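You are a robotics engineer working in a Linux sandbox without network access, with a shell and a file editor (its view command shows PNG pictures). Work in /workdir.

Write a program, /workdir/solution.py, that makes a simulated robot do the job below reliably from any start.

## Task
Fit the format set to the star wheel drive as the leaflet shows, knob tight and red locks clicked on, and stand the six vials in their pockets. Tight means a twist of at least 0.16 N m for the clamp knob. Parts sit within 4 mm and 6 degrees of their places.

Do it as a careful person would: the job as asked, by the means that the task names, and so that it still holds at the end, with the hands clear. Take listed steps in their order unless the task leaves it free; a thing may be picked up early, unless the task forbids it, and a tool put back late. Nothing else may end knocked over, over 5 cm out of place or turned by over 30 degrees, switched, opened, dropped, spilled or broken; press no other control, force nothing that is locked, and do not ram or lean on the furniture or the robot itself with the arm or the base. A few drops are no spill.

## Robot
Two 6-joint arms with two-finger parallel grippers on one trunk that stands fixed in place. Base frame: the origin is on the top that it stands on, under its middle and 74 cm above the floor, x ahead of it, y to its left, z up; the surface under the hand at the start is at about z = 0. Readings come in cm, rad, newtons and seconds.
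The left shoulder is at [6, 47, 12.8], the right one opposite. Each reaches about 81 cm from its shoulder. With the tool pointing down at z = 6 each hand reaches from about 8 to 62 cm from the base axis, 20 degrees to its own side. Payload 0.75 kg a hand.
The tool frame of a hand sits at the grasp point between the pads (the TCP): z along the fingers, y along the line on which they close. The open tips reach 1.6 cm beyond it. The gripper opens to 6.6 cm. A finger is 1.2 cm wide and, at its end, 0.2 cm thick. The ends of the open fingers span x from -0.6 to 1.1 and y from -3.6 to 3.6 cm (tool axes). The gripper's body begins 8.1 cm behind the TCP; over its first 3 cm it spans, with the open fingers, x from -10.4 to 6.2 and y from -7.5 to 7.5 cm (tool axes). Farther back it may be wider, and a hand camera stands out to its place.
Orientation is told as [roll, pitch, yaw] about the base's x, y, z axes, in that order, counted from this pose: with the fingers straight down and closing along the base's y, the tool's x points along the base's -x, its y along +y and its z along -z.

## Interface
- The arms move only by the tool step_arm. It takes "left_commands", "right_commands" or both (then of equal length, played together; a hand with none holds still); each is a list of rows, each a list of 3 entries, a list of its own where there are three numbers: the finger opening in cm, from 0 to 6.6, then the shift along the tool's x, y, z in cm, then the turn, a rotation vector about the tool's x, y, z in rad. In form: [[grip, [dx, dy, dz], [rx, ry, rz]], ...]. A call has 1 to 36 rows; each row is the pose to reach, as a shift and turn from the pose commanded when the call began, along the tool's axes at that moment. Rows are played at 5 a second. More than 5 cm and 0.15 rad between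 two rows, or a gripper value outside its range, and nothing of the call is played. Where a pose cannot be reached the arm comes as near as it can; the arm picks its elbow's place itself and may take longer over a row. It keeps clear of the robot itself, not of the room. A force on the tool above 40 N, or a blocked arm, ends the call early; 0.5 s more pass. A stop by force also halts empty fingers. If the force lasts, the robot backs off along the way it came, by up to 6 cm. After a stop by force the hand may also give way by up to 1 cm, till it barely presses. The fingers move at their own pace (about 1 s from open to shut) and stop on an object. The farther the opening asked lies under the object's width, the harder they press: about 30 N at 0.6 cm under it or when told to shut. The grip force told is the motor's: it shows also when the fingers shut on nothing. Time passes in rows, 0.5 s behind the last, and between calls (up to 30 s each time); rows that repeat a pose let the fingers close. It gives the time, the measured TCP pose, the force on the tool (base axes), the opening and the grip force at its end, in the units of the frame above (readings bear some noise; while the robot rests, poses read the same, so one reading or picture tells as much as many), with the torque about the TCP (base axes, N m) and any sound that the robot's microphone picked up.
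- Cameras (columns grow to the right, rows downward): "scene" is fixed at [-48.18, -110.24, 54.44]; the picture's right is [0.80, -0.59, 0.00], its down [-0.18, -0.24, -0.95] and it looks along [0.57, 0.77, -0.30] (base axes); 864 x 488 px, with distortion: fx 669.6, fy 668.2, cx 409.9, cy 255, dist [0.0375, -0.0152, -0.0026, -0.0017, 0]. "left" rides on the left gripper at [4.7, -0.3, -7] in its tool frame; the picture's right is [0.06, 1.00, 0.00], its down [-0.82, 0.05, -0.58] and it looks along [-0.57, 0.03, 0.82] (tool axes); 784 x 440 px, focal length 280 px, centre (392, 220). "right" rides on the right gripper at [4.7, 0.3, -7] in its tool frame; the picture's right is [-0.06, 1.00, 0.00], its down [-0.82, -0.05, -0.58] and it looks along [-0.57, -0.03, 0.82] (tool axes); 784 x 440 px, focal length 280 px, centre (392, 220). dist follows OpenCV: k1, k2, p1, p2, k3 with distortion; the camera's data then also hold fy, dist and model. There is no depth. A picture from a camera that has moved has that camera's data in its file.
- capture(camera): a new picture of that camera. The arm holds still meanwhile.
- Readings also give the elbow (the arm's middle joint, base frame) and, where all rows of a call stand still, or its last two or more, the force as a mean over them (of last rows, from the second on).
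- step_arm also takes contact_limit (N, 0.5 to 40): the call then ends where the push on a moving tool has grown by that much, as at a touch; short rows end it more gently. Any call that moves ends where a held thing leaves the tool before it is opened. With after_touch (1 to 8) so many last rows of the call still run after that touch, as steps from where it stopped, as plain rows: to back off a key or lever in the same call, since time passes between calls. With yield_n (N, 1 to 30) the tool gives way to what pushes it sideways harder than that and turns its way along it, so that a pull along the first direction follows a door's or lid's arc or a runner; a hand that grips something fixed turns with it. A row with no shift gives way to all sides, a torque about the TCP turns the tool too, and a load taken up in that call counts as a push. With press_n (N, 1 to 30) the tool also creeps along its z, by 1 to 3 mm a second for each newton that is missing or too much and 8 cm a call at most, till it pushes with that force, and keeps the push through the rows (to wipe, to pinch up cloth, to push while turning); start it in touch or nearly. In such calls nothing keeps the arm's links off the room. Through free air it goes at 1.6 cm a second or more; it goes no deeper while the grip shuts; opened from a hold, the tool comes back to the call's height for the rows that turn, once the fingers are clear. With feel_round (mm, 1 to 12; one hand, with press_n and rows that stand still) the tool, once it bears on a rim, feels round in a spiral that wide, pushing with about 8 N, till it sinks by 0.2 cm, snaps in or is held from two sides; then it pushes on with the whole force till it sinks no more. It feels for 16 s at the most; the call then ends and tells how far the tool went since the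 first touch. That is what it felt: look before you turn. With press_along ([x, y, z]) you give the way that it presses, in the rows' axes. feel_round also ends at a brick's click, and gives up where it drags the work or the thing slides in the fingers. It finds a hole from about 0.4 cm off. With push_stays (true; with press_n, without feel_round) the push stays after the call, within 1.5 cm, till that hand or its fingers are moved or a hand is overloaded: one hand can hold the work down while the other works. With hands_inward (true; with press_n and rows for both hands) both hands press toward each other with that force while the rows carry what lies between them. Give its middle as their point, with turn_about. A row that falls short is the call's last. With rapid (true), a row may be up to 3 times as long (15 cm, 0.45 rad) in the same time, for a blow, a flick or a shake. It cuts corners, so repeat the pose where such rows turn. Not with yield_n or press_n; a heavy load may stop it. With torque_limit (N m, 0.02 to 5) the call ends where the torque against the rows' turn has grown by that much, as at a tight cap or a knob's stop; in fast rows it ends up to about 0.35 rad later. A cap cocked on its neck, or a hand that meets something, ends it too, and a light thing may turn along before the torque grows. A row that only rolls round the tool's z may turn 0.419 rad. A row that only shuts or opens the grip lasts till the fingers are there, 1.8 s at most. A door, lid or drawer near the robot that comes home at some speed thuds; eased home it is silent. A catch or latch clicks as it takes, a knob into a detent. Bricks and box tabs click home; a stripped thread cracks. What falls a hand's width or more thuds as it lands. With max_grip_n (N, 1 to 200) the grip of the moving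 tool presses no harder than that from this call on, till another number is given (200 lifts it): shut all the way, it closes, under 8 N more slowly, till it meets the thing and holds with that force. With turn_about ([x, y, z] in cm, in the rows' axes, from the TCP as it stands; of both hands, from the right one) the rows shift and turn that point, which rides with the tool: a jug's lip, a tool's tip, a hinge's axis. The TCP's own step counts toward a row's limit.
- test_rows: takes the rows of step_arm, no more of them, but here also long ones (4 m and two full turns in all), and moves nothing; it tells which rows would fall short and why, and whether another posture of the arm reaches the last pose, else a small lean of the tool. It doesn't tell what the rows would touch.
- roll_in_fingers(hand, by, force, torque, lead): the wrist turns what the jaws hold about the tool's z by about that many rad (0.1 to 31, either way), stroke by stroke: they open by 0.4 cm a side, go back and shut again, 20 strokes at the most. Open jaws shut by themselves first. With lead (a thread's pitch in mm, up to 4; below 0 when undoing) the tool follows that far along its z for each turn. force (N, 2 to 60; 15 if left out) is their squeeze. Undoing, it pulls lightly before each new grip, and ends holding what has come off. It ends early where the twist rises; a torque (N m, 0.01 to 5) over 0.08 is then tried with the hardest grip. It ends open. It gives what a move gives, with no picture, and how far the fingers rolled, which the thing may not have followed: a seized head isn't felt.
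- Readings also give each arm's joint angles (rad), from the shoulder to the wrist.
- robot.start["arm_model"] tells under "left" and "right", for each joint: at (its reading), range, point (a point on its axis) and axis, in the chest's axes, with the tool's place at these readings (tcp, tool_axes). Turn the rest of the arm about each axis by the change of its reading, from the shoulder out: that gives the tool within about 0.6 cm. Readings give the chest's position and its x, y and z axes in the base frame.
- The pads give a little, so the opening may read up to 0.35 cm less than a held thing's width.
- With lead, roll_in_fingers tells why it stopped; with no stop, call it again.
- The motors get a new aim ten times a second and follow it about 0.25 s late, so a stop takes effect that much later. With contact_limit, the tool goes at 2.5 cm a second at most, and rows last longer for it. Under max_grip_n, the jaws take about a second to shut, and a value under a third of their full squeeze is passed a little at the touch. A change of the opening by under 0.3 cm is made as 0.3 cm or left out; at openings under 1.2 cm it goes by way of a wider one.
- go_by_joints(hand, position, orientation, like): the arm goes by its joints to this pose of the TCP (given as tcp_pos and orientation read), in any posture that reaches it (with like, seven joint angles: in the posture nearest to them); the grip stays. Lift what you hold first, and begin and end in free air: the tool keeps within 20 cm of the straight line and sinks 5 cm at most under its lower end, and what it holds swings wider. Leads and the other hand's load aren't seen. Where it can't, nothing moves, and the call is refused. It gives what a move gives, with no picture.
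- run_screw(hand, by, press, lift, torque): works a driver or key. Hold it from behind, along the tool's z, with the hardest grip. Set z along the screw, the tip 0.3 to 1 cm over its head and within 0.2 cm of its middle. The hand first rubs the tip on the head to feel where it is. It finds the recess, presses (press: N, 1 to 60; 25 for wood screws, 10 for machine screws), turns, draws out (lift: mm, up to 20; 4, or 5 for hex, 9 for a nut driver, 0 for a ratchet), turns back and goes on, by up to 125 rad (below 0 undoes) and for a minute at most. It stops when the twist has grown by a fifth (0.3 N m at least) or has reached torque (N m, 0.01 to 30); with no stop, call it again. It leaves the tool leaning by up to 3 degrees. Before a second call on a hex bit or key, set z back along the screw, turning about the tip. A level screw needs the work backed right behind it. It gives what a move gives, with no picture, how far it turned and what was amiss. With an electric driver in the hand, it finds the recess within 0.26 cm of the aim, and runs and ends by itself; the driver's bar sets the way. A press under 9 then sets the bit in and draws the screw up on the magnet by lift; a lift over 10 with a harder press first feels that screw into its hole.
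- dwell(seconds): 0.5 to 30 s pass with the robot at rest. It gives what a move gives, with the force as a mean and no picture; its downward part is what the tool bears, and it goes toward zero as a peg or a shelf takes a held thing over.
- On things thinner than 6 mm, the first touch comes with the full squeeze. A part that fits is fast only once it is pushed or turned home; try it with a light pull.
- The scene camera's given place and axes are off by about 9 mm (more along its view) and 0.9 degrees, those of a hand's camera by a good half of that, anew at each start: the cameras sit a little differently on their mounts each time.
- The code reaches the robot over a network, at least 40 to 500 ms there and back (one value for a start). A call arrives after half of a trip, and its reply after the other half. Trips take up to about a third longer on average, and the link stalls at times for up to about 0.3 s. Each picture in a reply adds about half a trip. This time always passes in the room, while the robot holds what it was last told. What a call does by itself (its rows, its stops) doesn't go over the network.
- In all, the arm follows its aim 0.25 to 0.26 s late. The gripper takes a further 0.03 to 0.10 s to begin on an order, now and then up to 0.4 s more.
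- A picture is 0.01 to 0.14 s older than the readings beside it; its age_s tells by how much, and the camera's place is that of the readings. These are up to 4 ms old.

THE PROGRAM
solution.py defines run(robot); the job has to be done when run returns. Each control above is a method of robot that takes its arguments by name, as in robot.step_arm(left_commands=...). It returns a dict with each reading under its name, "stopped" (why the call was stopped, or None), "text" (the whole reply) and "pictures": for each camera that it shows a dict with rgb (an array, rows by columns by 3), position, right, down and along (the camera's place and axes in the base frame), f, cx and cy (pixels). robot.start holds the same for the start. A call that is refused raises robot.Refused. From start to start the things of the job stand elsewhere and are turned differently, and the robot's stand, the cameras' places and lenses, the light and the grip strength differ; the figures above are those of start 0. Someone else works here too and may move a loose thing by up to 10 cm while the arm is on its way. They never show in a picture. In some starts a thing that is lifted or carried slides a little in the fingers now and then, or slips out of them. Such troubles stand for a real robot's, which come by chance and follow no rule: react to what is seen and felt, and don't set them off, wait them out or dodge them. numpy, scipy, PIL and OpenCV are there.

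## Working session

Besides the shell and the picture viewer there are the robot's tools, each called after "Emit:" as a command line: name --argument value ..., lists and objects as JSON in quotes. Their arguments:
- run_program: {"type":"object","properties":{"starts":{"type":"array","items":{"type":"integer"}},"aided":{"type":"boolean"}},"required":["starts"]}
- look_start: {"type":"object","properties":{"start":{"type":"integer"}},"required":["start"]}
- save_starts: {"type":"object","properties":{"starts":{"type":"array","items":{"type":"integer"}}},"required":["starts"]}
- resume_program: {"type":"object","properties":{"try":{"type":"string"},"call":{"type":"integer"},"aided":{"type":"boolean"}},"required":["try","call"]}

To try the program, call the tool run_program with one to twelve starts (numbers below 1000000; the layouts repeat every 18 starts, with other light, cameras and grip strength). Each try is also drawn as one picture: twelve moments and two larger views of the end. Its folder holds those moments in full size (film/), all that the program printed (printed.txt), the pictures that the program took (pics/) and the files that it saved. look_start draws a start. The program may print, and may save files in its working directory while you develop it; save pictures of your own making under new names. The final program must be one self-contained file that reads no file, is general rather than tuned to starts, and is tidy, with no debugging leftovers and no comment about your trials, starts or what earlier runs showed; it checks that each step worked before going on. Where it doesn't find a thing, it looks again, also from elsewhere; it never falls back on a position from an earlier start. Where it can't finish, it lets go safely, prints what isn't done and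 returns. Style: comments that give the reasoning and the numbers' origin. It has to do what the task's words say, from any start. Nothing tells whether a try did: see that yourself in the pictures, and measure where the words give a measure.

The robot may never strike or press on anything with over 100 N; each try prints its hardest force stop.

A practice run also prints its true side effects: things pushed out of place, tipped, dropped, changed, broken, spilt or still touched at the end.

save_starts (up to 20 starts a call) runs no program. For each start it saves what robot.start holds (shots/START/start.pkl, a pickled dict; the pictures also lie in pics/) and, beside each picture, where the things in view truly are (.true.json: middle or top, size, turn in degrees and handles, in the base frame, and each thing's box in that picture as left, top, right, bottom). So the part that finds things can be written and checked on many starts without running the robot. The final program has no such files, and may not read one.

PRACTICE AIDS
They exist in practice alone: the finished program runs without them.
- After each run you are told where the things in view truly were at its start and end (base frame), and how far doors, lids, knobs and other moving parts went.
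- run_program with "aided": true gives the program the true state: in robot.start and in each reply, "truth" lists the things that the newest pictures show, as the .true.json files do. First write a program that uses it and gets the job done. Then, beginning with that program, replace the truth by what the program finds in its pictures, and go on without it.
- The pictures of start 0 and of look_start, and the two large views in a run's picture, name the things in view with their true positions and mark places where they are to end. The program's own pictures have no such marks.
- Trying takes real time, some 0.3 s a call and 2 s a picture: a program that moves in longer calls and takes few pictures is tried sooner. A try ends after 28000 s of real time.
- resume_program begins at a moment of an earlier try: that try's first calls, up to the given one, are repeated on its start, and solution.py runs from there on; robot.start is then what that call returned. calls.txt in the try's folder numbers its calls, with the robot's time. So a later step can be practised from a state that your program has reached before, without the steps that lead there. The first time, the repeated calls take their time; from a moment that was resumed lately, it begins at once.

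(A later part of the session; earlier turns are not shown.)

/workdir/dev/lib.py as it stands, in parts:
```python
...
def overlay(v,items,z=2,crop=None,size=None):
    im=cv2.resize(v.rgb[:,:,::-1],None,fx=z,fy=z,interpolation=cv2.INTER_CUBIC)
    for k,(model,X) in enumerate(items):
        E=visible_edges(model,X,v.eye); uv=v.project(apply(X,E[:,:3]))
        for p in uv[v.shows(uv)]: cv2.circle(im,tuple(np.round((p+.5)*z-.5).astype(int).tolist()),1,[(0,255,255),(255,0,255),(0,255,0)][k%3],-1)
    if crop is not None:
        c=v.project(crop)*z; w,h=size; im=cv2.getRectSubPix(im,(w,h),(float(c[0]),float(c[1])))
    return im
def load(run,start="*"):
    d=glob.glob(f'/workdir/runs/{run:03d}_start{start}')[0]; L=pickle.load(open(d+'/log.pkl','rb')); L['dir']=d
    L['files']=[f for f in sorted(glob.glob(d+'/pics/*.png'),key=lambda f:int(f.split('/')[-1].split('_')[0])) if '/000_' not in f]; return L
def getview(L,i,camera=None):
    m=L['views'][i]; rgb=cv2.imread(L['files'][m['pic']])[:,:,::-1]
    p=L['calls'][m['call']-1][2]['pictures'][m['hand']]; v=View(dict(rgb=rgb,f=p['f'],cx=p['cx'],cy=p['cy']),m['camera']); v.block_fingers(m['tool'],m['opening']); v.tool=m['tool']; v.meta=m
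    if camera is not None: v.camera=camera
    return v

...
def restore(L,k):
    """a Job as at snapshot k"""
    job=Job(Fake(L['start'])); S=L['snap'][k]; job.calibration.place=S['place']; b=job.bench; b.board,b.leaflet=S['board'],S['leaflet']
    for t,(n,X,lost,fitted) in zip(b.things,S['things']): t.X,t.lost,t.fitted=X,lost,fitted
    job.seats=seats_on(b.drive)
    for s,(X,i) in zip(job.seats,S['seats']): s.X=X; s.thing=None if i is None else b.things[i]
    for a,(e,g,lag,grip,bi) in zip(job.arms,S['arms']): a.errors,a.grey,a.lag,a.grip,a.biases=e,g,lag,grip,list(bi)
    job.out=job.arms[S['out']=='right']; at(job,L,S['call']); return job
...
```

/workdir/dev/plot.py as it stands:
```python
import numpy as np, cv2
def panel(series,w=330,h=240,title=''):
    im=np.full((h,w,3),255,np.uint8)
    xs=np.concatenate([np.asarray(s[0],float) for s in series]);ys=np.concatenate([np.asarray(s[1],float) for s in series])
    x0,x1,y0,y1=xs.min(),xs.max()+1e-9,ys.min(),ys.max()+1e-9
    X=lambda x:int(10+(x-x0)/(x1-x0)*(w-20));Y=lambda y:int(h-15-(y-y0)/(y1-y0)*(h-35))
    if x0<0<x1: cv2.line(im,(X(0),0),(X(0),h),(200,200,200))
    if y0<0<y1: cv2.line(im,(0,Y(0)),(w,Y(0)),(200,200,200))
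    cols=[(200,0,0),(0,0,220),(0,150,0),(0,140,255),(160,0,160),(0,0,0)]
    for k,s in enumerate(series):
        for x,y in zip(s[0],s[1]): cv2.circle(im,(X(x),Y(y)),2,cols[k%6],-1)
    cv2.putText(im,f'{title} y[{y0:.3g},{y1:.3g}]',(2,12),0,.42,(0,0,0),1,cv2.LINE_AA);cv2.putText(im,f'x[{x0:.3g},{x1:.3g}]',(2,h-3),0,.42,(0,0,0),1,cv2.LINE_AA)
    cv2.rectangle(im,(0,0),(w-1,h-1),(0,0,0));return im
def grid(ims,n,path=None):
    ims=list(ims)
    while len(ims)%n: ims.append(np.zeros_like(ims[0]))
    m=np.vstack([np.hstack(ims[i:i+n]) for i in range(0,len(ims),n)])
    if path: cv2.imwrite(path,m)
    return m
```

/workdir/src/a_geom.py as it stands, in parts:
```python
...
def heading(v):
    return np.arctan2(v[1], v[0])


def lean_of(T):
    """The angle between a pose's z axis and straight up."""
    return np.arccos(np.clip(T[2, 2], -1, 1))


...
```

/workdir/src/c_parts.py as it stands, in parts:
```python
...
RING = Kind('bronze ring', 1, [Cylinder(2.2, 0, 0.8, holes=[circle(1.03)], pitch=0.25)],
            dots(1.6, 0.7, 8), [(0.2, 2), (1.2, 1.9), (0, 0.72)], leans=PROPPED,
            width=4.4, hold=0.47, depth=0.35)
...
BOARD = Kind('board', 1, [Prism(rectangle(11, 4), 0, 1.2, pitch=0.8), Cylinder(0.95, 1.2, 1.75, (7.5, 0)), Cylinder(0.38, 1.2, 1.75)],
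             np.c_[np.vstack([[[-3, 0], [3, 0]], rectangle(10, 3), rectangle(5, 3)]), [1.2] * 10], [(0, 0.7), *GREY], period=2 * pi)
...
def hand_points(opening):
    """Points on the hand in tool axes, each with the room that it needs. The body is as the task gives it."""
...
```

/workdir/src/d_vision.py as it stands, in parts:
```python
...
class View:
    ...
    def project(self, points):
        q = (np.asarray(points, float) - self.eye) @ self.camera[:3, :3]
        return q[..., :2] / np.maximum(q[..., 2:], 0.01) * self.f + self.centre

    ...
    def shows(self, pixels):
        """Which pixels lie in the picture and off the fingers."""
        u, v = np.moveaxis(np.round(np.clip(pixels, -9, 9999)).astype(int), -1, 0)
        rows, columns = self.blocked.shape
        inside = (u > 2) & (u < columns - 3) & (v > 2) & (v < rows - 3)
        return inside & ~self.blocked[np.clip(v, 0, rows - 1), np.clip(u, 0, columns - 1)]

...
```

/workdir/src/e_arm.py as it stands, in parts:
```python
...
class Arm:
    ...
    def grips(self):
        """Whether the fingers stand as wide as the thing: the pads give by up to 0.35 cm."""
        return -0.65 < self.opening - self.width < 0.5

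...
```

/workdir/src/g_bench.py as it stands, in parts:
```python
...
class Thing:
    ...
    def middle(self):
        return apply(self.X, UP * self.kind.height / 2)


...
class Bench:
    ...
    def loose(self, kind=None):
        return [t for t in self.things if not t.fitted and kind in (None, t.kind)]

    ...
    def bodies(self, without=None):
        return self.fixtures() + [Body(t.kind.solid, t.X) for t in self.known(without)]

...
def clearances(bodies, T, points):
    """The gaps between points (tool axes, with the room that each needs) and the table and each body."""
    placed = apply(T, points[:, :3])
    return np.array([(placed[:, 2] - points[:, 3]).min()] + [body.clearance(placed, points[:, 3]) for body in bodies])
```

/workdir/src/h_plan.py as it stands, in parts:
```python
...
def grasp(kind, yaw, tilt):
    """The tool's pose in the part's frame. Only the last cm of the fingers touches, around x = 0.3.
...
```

```bash
cd /workdir/dev; cut -c1-220 ../runs/022_start4/out.txt; python3 sm.py 22 | cut -c1-330 | grep -v "torque grew" | sed -n '1,200p' | grep -v "^ survey" | awk '/022_start4/{s=1} /022_start6/{s=0} !s'
```

```text
survey t155 cpu172 [37.2 -4.5 -0.5] missing []
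== bronze ring call 64 t155
  near p29  q0.64 n88 [0.0 -0.4 -0.1 -0.2 -0.4 0.0]
 take c64 p29 lock r tilt 20 cost 7 at [51.1 -7.4 0.0] to [20.0 4.5 0.0] seen [-0.7 1.8 0.0 0.2 -0.0 0.0] down [0.5 0.7 -0.2] open 1.96
  hold p30 q0.72 0.72 [-0.2 -0.1 -0.1 -0.1 0.1 -0.0] open 1.96 z 2.83
bronze ring: no hand can get at it
bronze ring: no hand can get at it
bronze ring: no hand can get at it
bronze ring: no hand can get at it
bronze ring: no hand can get at it
bronze ring: no hand can get at it
bronze ring: no hand can get at it
giving up: the bronze ring could not be fitted
not done: bronze ring, star wheel, star wheel, washer, knob, guide, guide, lock, lock, lock, lock, vial, vial, vial, vial, vial, vial
end t227 cpu183 heard []
#### 022_start11
survey t157 cpu187 [38.0 -3.8 0.3] missing []
 |bron64 Tvir Tbrl d |star109 Tstl d |star135 Tstl d |wash157 Twal d |knob179 Tknl Tknr d
 screw True 8 strokes 0.28@-0.8 0.32@-0.7 0.38@-0.7 '' |guid271 Tgur Tgul d |guid311 Tgur d |lock335 Tlol dR Hp76[-1.9 0.0 0.4 0.0 -4.3 -0.1] cT3 |lock360 Tlol d cT1 |lock381 Tlor d cT2 |lock404 Tlor d cT1 |vial425 Tvir d t1 |vial450 Tvir d t0 |vial473 Tvir d t1 |vial498 Tvir A[-1.5 -1.0 -1.2] d t0 |vial521 Tvir A[-1.6 0.3 -1.3]
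 the format set is fitted
 end t1043 cpu247 heard [....]
#### 022_start13
survey t167 cpu186 [38.1 -4.1 -0.3] missing ['vial']
 |bron63
 search vial 14 pics [('[43.8 -51.4 3.9]', 'lean 0', 'was', False)]
 Tlol Tbrl d |star143 Tstl dR |star171 Tstl dR |wash194 Twal d |knob216 Tknl Tknr dR
 screw True 7 strokes 0.25@1.0 0.28@1.0 0.37@1.1 '' |guid303 Tgul d |guid326 Tgur Tgur d |lock366 Tlol dR cT3 |lock391 Tlol d cT3 |lock414 Tlor d cT2 |lock437 Tlor d cT3 |vial460 Tvir d t1 |vial483 Tvir A[2.5 -0.3 -1.5] d t1 |vial506 Tvir d t3 |vial531 Tvir d t0 |vial555 Tvir A[-1.9 0.2 -1.4] d t0 |vial578 Tvir d t1
 the format set is fitted
 end t1204 cpu252 heard [....]
#### 022_start14
survey t171 cpu194 [32.5 1.1 -0.6] missing []
 |bron64 Tlol Tbrl d |star106 Tstl d |star132 Tstl d |wash154 Twal d |knob176 Tknl Tknl
 knob: it is not where it was
 Tknl
 knob: it is not where it was
 search knob 1 pics [('[15.5 18.5 2.1]', 'lean 95', 'was', '[17.0 18.8 1.1]')]
 Tknl Tknl dRR
 screw True 9 strokes 0.29@0.3 0.31@0.3 0.36@0.4 '' |guid299 Tgur Hp68[-5.6 0.1 4.7 -1.2 -0.7 -5.4] Tgul d |guid340 Tgur d |lock363 Tlol d cT2 |lock386 Tlol d cT1 |lock407 Tlor d cT4 |lock432 Tlor A[-0.8 1.4 0.1] d cT1 |vial453 Tvir dRRR Hp102[-4.0 -0.1 0.8 0.1 -4.6 -0.1] t2 |vial481 Tvir Tvil d t0 |vial522 Tvir d t4 |vial550 Tv
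 the format set is fitted
 end t1299 cpu315 heard [....]
#### 022_start16
survey t154 cpu179 [37.5 -4.4 -0.6] missing []
 |bron65 Tbrl d |star92 Tstl d |star118 Tstl d |wash141 Twal
 [call 150 step_arm stopped: stopped in row 6 (left hand): the held thing left the tool; the commanded pose is now the measured one ]
 washer: the left arm was held up (stopped in row 6 (left hand): the held thing left the tool; the commanded pose is now the measured one)
 search washer 1 pics [('[57.8 37.7 0.5]', 'lean 0', 'was', '[58.1 37.5 0.0]')]
 Twal d |knob176 Tknl Tknr d
 screw True 7 strokes -0.30S@1.2 0.32@1.2 0.33@1.3 '' |guid264 Tgur Tgul d |guid303
 near p69 MISSING q0.03 n116 [-0.0 0.3 -0.2 -0.1 0.2 0.8]
 Tgur
 guide: it is no longer under the hand
 search guide 1 pics [('[27.2 -35.6 0.7]', 'lean 0', 'was', '[28.2 -45.0 0.0]')]
 Tgur d |lock334 Tlol d cT3 |lock358 Tlor d cT2 |lock381 Tlor d cT1 |lock402 Tlor dR cT1 |vial424 Tvir d t0 |vial448 Tvir dR t0 |vial473 Tvir d t0 |vial496 Tvir d t1 |vial519 Tvir d t1 |vial543 Tvir d Hp124[-14.2 -0.0 -5.6 -0.0 -11.4 0.1] t3
 the format set is fitted
 end t1006 cpu238 heard [....]
#### 022_start17
survey t169 cpu182 [37.9 -3.8 0.3] missing []
 |bron65 Tlor Tbrr
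 [call 92 step_arm stopped: stopped in row 6 (right hand): the held thing left the tool; the commanded pose is now the measured one ]
 bronze ring: the right arm was held up (stopped in row 6 (right hand): the held thing left the tool; the commanded pose is now the measured one)
 search bronze ring 1 pics [('[39.6 -0.8 1.6]', 'lean 0', 'was', '[39.1 -0.4 0.0]')]
 Tbrr d |star122 Tstl dR |star151 Tstl Hp47[0.9 -0.3 4.4 0.2 -0.3 -0.2] d |wash174 Twal d |knob196 Tknl Tknr d
 screw True 7 strokes -0.28S@0.8 0.26@0.9 0.37@0.9 '' |guid283 Tgur Tgul d |guid324 Tgur d |lock347 Tlol d cT1 |lock369 Tlor d cT1 |lock391 Tlor d cT3 |lock414 Tlol
 lock: it is not where it was
 Tlor d cT1 |vial441 Tvir d t0 |vial464 Tvil dR t2 |vial491 Tvir d t0 |vial515 Tvir d t0 |vial539 Tvir d t2 |vial564 Tvir d t0
 the format set is fitted
 end t1218 cpu261 heard [....]
#### 022_start6
survey t183 cpu203 [38.5 -4.9 -1.0] missing []
 |bron66 Twar Tbrl d |star111 Tstl dR |star136 Tstr d |wash159 Twar d |knob180 Tknl Tknr d
 screw True 7 strokes -0.29S@0.9 0.30@0.9 0.33@1.0 '' |guid266 Tgur Tgul d |guid305 Tgur Tgur d |lock345 Tlol d cT1 |lock367 Tlol d cT3 |lock390 Tlor d cT1 |lock412 Tlor d cT3 |vial435 Tvir d t1 |vial461 Tvil d t0 |vial486 Tvir d t0 |vial510 Tvir A[-2.4 -1.9 -2.5] d t3 |vial537 Tvir d t1 |vial561 Tvir A[1.4 -1.2 1.6] d t2
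 the format set is fitted
 end t1240 cpu271 heard [....]
#### 022_start7
survey t162 cpu187 [38.1 -4.0 0.3] missing []
 |bron64 Tlor Tlol Tbrl d |star126 Tstl d |star150 Tstl dR |wash174 Twal d |knob195 Tknl Tknr d
 screw True 7 strokes -0.29S@1.1 0.31@1.1 0.36@1.1 '' |guid281 Tgur Tgul d |guid321 Tgur d |lock344 Tlol d cT2 |lock367 Tlol d cT3 |lock390 Tlor d cT1 |lock412 Tlor d cT3 |vial435 Tvir d t1 |vial460 Tvir d t1 |vial483 Tvir d t0 |vial506 Tvir dRR t4 |vial535 Tvir A[2.2 0.2 1.9] d t2 |vial560 Tvir d t0
 the format set is fitted
 end t1054 cpu257 heard [....]
```

```bash
cd /workdir/dev; cat > g5.py <<'E'
from lib import *
L=load(22,'4'); job=restore(L,0); b=job.bench
print('board',b.board[:3,3],np.degrees(heading(b.board[:3,0])))
for t in b.things: print(t.kind.name,t.X[:3,3].round(1),round(lean_of(t.X)*57.3))
ring=b.loose(RING)[0]
i=min(range(len(L['views'])),key=lambda i:norm(L['views'][i]['camera'][:3,3]-ring.middle)+100*(getview(L,i).shows(getview(L,i).project(ring.middle[None]))[0]==0)+100*(i<16))
v=getview(L,i); im=overlay(v,[(RING.model,ring.X),(BOARD.model,b.board)],3,ring.middle,(1000,600)); cv2.imwrite('/workdir/viz/a.png',im)
for arm in job.arms[:1]:
  for tilt in np.radians([-20,0,20,30,40]):
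    out=[]
    for yaw in RING.grips[:12]:
        T=ring.X@grasp(RING,yaw,tilt); g=clearances(b.bodies(without=ring),T,hand_points(5.5)); out.append('%d:%.2f'%(g.argmin(),g.min()))
    print(round(tilt*57.3),out)
print([t for t in L['views'][i]['truth'] if 'board' in t['name'] or 'ring' in t['name']])
E
python3 g5.py
```

```text
board [45.953 34.609 -0.071] 4.019851055699085
star wheel [18.4 18.7  0. ] 0
star wheel [43.4 18.9  0. ] 0
guide [ 31.6 -19.5   0. ] 0
guide [ 38.5 -39.6   0. ] 0
bronze ring [50.9 38.3  0.8] 2
lock [ 11.1 -21.    0. ] 0
lock [  6.5 -18.1   0. ] 0
lock [ 50.9 -21.5   0. ] 0
lock [51.1 -7.4  0. ] 0
vial [ 52.9 -43.    0. ] 0
vial [ 18.8 -16.7   0. ] 0
vial [ 58.2 -38.1   0. ] 0
vial [ 48.7 -33.8   0. ] 0
vial [ 26.6 -33.2   0. ] 0
vial [ 34.8 -52.8   0. ] 0
knob [29.9 39.4  0.1] 0
washer [28.8 31.6  0. ] 0
-20 ['5:-0.25', '5:-0.23', '5:-0.21', '5:-0.19', '5:-0.17', '5:-0.15', '5:-0.14', '5:-0.12', '5:-0.11', '5:-0.14', '5:-0.26', '5:-0.25']
0 ['5:-0.25', '5:-0.24', '5:-0.22', '5:-0.20', '5:-0.18', '5:-0.16', '5:-0.14', '5:-0.13', '5:-0.12', '5:-0.26', '5:-0.26', '5:-0.26']
20 ['5:-0.23', '5:-0.21', '5:-0.19', '5:-0.17', '5:-0.15', '5:-0.14', '5:-0.15', '5:-0.11', '5:-0.11', '5:-0.11', '5:-0.12', '5:-0.26']
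30 ['5:-0.24', '5:-0.22', '5:-0.20', '5:-0.17', '5:-0.16', '5:-0.14', '5:-0.16', '5:-0.12', '5:-0.11', '5:-0.11', '5:-0.21', '5:-0.26']
40 ['5:-0.24', '5:-0.22', '5:-0.20', '5:-0.18', '5:-0.16', '5:-0.14', '5:-0.17', '5:-0.12', '5:-0.11', '5:-0.11', '5:-0.27', '5:-0.26']
[{'name': 'bronze thrust ring', 'centre': [51.0, 38.7, 1.6], 'size': [4.4, 4.4, 0.8], 'yaw': 169.0, 'tilt': 0, 'foot_top_z': [1.2, 2.0]}]
```

View /workdir/viz/a.png

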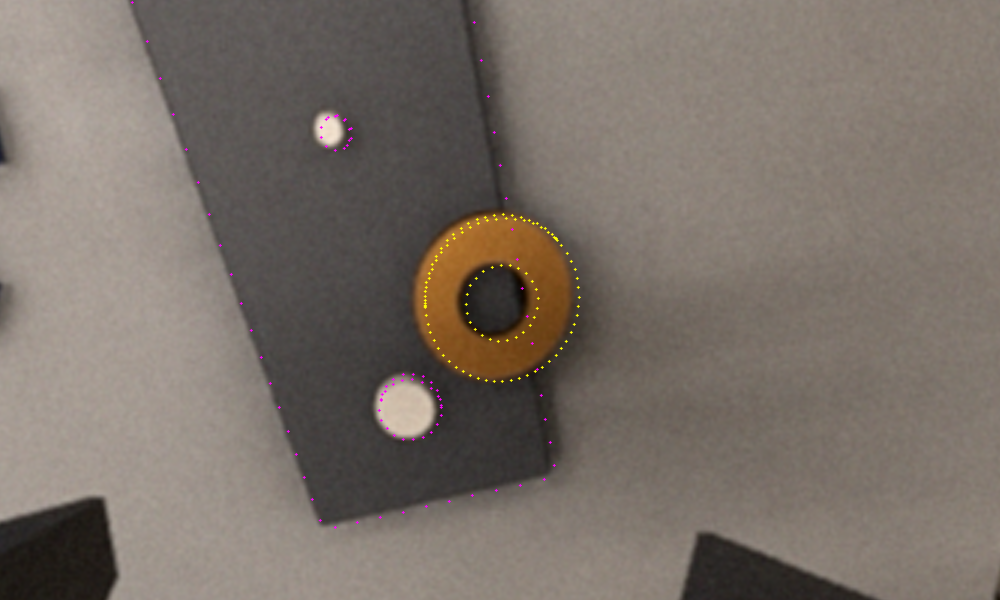

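```bash
cd /workdir && ls -la src dev && wc -l src/*
```

```text
dev:
total 524
drwxr-xr-x  3 agent agent   4096 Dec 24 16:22 .
drwxr-xr-x 10 agent agent   4096 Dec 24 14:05 ..
-rw-r--r--  1 agent agent   7314 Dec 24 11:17 ba1.pkl
-rw-r--r--  1 agent agent 282607 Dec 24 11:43 ba2.pkl
-rwxr-xr-x  1 agent agent    180 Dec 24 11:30 build.sh
-rw-r--r--  1 agent agent   1348 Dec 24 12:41 data.py
-rw-r--r--  1 agent agent  10422 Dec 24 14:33 e1.py
-rw-r--r--  1 agent agent    443 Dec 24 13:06 ed.py
-rw-r--r--  1 agent agent    577 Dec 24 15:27 f1.py
-rw-r--r--  1 agent agent    400 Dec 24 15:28 f2.py
-rw-r--r--  1 agent agent    929 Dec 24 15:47 g1.py
-rw-r--r--  1 agent agent    668 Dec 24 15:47 g2.py
-rw-r--r--  1 agent agent    513 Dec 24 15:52 g3.py
-rw-r--r--  1 agent agent    492 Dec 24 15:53 g4.py
-rw-r--r--  1 agent agent    916 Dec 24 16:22 g5.py
-rw-r--r--  1 agent agent  42172 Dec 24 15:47 guardD.pkl
-rw-r--r--  1 agent agent   1337 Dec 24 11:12 kin.py
-rw-r--r--  1 agent agent   2234 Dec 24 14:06 lib.py
-rw-r--r--  1 agent agent    367 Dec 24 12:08 mkres.py
drwxr-xr-x  2 agent agent   4096 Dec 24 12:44 old
-rw-r--r--  1 agent agent   1117 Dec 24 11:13 plot.py
-rw-r--r--  1 agent agent    846 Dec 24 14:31 pv.py
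-rw-r--r--  1 agent agent   2133 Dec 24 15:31 res6.txt
-rw-r--r--  1 agent agent   1933 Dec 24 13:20 sim.py
-rw-r--r--  1 agent agent   1689 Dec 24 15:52 sm.py
-rw-r--r--  1 agent agent    661 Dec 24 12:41 t2.py
-rw-r--r--  1 agent agent    764 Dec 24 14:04 t20.py
-rw-r--r--  1 agent agent    910 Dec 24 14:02 t21.py
-rw-r--r--  1 agent agent    826 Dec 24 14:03 t22.py
-rw-r--r--  1 agent agent    788 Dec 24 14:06 t23.py
-rw-r--r--  1 agent agent   1124 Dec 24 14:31 t24.py
-rw-r--r--  1 agent agent   1761 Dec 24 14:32 t25.py
-rw-r--r--  1 agent agent   1542 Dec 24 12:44 t3.py
-rw-r--r--  1 agent agent    341 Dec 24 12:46 t4.py
-rw-r--r--  1 agent agent    731 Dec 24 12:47 t5.py
-rw-r--r--  1 agent agent    919 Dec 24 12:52 t6.py
-rw-r--r--  1 agent agent    306 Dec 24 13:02 t7.py
-rw-r--r--  1 agent agent   1054 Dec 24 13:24 t8.py
-rw-r--r--  1 agent agent    542 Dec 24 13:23 t9.py
-rw-r--r--  1 agent agent   1206 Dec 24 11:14 util.py
-rw-r--r--  1 agent agent   1375 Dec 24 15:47 w1.py
-rw-r--r--  1 agent agent   9431 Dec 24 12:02 x_ins.py
-rw-r--r--  1 agent agent   4512 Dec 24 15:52 x_job.py
-rw-r--r--  1 agent agent   4674 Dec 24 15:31 x_probe.py
-rw-r--r--  1 agent agent    643 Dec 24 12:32 x_survey.py
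-rw-r--r--  1 agent agent   2258 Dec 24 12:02 z_log.py

src:
total 124
drwxr-xr-x  2 agent agent  4096 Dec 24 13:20 .
drwxr-xr-x 10 agent agent  4096 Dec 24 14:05 ..
-rw-r--r--  1 agent agent  2030 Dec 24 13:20 a_geom.py
-rw-r--r--  1 agent agent  6056 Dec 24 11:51 b_shape.py
-rw-r--r--  1 agent agent  7970 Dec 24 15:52 c_parts.py
-rw-r--r--  1 agent agent  9336 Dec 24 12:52 d_vision.py
-rw-r--r--  1 agent agent 13792 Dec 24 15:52 e_arm.py
-rw-r--r--  1 agent agent  3658 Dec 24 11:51 f_calib.py
-rw-r--r--  1 agent agent  6817 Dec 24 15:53 g_bench.py
-rw-r--r--  1 agent agent  7896 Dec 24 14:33 g_find.py
-rw-r--r--  1 agent agent  8358 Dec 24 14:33 h_plan.py
-rw-r--r--  1 agent agent  6399 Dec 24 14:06 i_travel.py
-rw-r--r--  1 agent agent  6612 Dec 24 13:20 j_cell.py
-rw-r--r--  1 agent agent 16603 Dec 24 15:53 m_job.py
   85 src/a_geom.py
  133 src/b_shape.py
  136 src/c_parts.py
  173 src/d_vision.py
  273 src/e_arm.py
   72 src/f_calib.py
  137 src/g_bench.py
  147 src/g_find.py
  169 src/h_plan.py
  127 src/i_travel.py
  131 src/j_cell.py
  333 src/m_job.py
 1916 total
```

```bash
cd /workdir && cat src/g_find.py
```

```text
# ---------------------------------------------------------------- finding parts

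def rest_turns(kind):
    """The orientations in which a part may lie, at steps fine enough for a fit to take over."""
    step = min(0.2, 0.5 / kind.radius)
    spins = np.arange(0, min(kind.period, pi / 4) if kind is WHEEL else kind.period, step) if kind.period else [0]
    for lean in (0, *kind.leans):
        if lean in (0, pi):
            yield from (rz(spin) @ ry(lean) for spin in spins)
        else:
            # The last turn puts a valley between two lobes downward, where the part is the knob.
            n = 12 if lean < 1 else 36
            yield from (rz(k * 2 * pi / n) @ ry(lean) @ rz(pi / 6) for k in range(n))


def spun_like(X, other):
    """X, turned about its axis as the other pose is."""
    return X @ pose(R=rz(heading((inv(X) @ other)[:3, 0])))


def turned_like(kind, X, other):
    """X, turned about its axis as near to the other pose as the part's symmetry allows."""
    angle = heading((inv(X) @ other)[:3, 0])
    return X @ pose(R=rz(angle - wrap(angle, kind.period) if kind.period else angle))


def seeds(view, bench, kind):
    """For each way to lie: all poses, 3 pixels apart, that put the marks on the right colour and rest on something."""
    mask = view.coloured(kind.colour)
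    # Every part has edges, so bare stretches of the table are left out.
    near_edges = cv2.dilate((view.edge_maps(3).max(0) > 0.5).astype(np.uint8), np.ones((61, 61), np.uint8)) > 0
    rows, columns = np.nonzero((mask & near_edges)[::3, ::3])
    pixels = np.c_[columns, rows] * 3
    pixels = pixels[bench.in_sight(view.on_plane(pixels, kind.marks[0, 2]), view.eye)]
    levels, height_at = bench.relief(kind)
    for R in rest_turns(kind):
        marks, foot, middle = kind.marks @ R.T, kind.lowest(pose(R=R)), R @ UP * kind.height / 2
        propped = 0.1 < np.arccos(R[2, 2]) < 1
        for level in {0} if propped else levels:
            places = view.on_plane(pixels, level - foot[2] + marks[0, 2]) - marks[0]
            if propped:
                places = places[(height_at(places + foot) == 0) & (height_at(places + middle + 1.3 * (middle - foot)) > 0)]
            else:
                places = places[height_at(places + middle) == level]
            misses = np.zeros(len(places))
            for mark in marks[1:]:
                index, seen = view.indices(view.project(places + mark))
                misses += np.where(seen, ~mask[index], 0.3)
                places, misses = places[misses < 0.2 * len(marks) + 0.5], misses[misses < 0.2 * len(marks) + 0.5]
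            if len(places):
                poses = np.tile(pose(R=R), (len(places), 1, 1))
                poses[:, :3, 3] = places
                yield poses


def fit_resting(view, kind, X, screens=(), slack=1.0):
    """Fits a part that rests on something: a level one stays level and at its height, to within the camera's errors."""
    sigma = [slack, slack, 0.1, 0.005, 0.005, 0.2] if abs(X[2, 2]) > 0.999 else [slack, slack, 0.15, 0.08, 0.08, 0.2]
    fit = Fit([view], kind.model, X, sigma, screens, spreads=(5, 3, 2, 1.5, 1))
    if kind is WHEEL:
        # The pockets look the same after an eighth of a turn, so the square hole has to tell.
        fit.X = best_places(view, kind.model[1:], [fit.X, fit.X @ pose(R=rz(pi / 4))], 1, 1)[0]
    # Parts mostly stand upright, and that counts: the other poses have more freedom to match stray edges.
    fit.score = fit.quality - 0.08 * (X[2, 2] < 0.999)
    return fit


def scan(view, bench, kind):
    """The parts of a kind that a picture may show, as fits with the best first."""
    guesses = []
    for poses in seeds(view, bench, kind):
        # The edges that show from straight above show from every side.
        edges = visible_edges(kind.model, poses[0], poses[0][:3, 3] + [0.01, 0, 99])
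        scores = edge_scores(view, edges[::len(edges) // 60 + 1], poses, 3)
        while scores.max() > 0.45:
            X = poses[scores.argmax()]
            guesses.append((scores.max(), X))
            scores[norm(poses[:, :2, 3] - X[:2, 3], axis=1) < 1.5] = 0

    def together(X, Y):
        """Whether two poses put the first mark on about the same spot of the picture."""
        a, b = (apply(Z, kind.marks[0]) - view.eye for Z in (X, Y))
        return norm(np.cross(a, b)) / norm(b) < 1.5

    fits, tried = [], []
    for _, X in sorted(guesses, key=lambda guess: -guess[0]):
        if len(tried) < 8 + 4 * kind.count and sum(together(X, Y) and abs(Y[2, 2] - X[2, 2]) < 0.05 for Y in tried) < 2:
            tried.append(X)
            fits.append(fit_resting(view, kind, X))
    found = []
    for fit in sorted(fits, key=lambda fit: -fit.score):
        if fit.score > 0.45 and fit.count > 30 and not any(together(fit.X, other.X) for other in found):
            found.append(fit)
    return found


def witnesses(views, bench, thing, reach):
    """The views from within reach that should show most of a part, nearest first."""
    skin = apply(thing.X, thing.kind.skin)
    return sorted((view for view in views if norm(view.eye - thing.middle) < reach
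                   and view.shows(view.project(skin)).mean() > 0.45 and bench.in_sight(thing.middle[None], view.eye)[0]),
                  key=lambda view: norm(view.eye - thing.middle))


def overlap(a, b):
    """Whether two parts would take up the same room."""
    return any(Body(p.kind.solid, p.X).clearance(np.vstack([apply(q.X, q.kind.skin), q.middle]), np.zeros(len(q.kind.skin) + 1)) < -0.35
               for p, q in ((a, b), (b, a))) or norm(a.middle - b.middle) < 0.7


def update(bench, views, kind):
    """Brings the loose parts of a kind up to date with new pictures: confirmed, moved, found or lost."""
    things = bench.loose(kind)
    others = [t for t in bench.known() if t not in things and not t.lost]
    screens = [(PLATE[:-4], bench.drive)] + [(t.kind.solid, t.X) for t in others]
    guesses = [(fit.X, view) for view in views for fit in scan(view, bench, kind)]
    guesses += [(t.X, view) for t in things if t.X is not None for view in witnesses(views, bench, t, 52)[:1]]
    sightings = []
    for X, view in guesses:
        # What is really there shows in a second picture too, where there is one.
        first = fit_resting(view, kind, X, screens)
        more = witnesses([v for v in views if v is not view], bench, Thing(kind, first.X), 52)[:3]
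        second = max((fit_resting(v, kind, first.X, screens, 0.2).score for v in more), default=first.score - 0.15)
        # A camera's error may put a part a mm into the table, where no finger could go.
        new = Thing(kind, lifted(first.X, max(-kind.lowest(first.X)[2], 0)))
        # It takes less to confirm a part where one was expected than to find one elsewhere.
        expected = any(t.X is not None and norm(t.middle - new.middle) < 1 for t in things)
        if first.count > 30:
            sightings.append((0.65 * first.score + 0.35 * second + 0.13 * expected, new))
    seen = []
    for score, new in sorted(sightings, key=lambda sighting: -sighting[0]):
        if score > 0.58 and len(seen) < len(things) and not any(overlap(new, t) for t in others + seen):
            seen.append(new)

    def distance(thing, new):
        return 12 if thing.X is None else min(norm(thing.middle - new.middle), 12 if thing.lost else np.inf)

    # Each sighting goes to the nearest part; nobody moves a part by more than 10 cm, but a lost one may be anywhere.
    while seen:
        thing, new = min(itertools.product(things, seen), key=lambda pair: distance(*pair))
        if distance(thing, new) > 12:
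            break
        thing.X, thing.lost = new.X if thing.X is None else turned_like(kind, new.X, thing.X), False
        things.remove(thing)
        seen.remove(new)
    for thing in things:
        thing.lost = thing.lost or bool(witnesses(views, bench, thing, 25))
```

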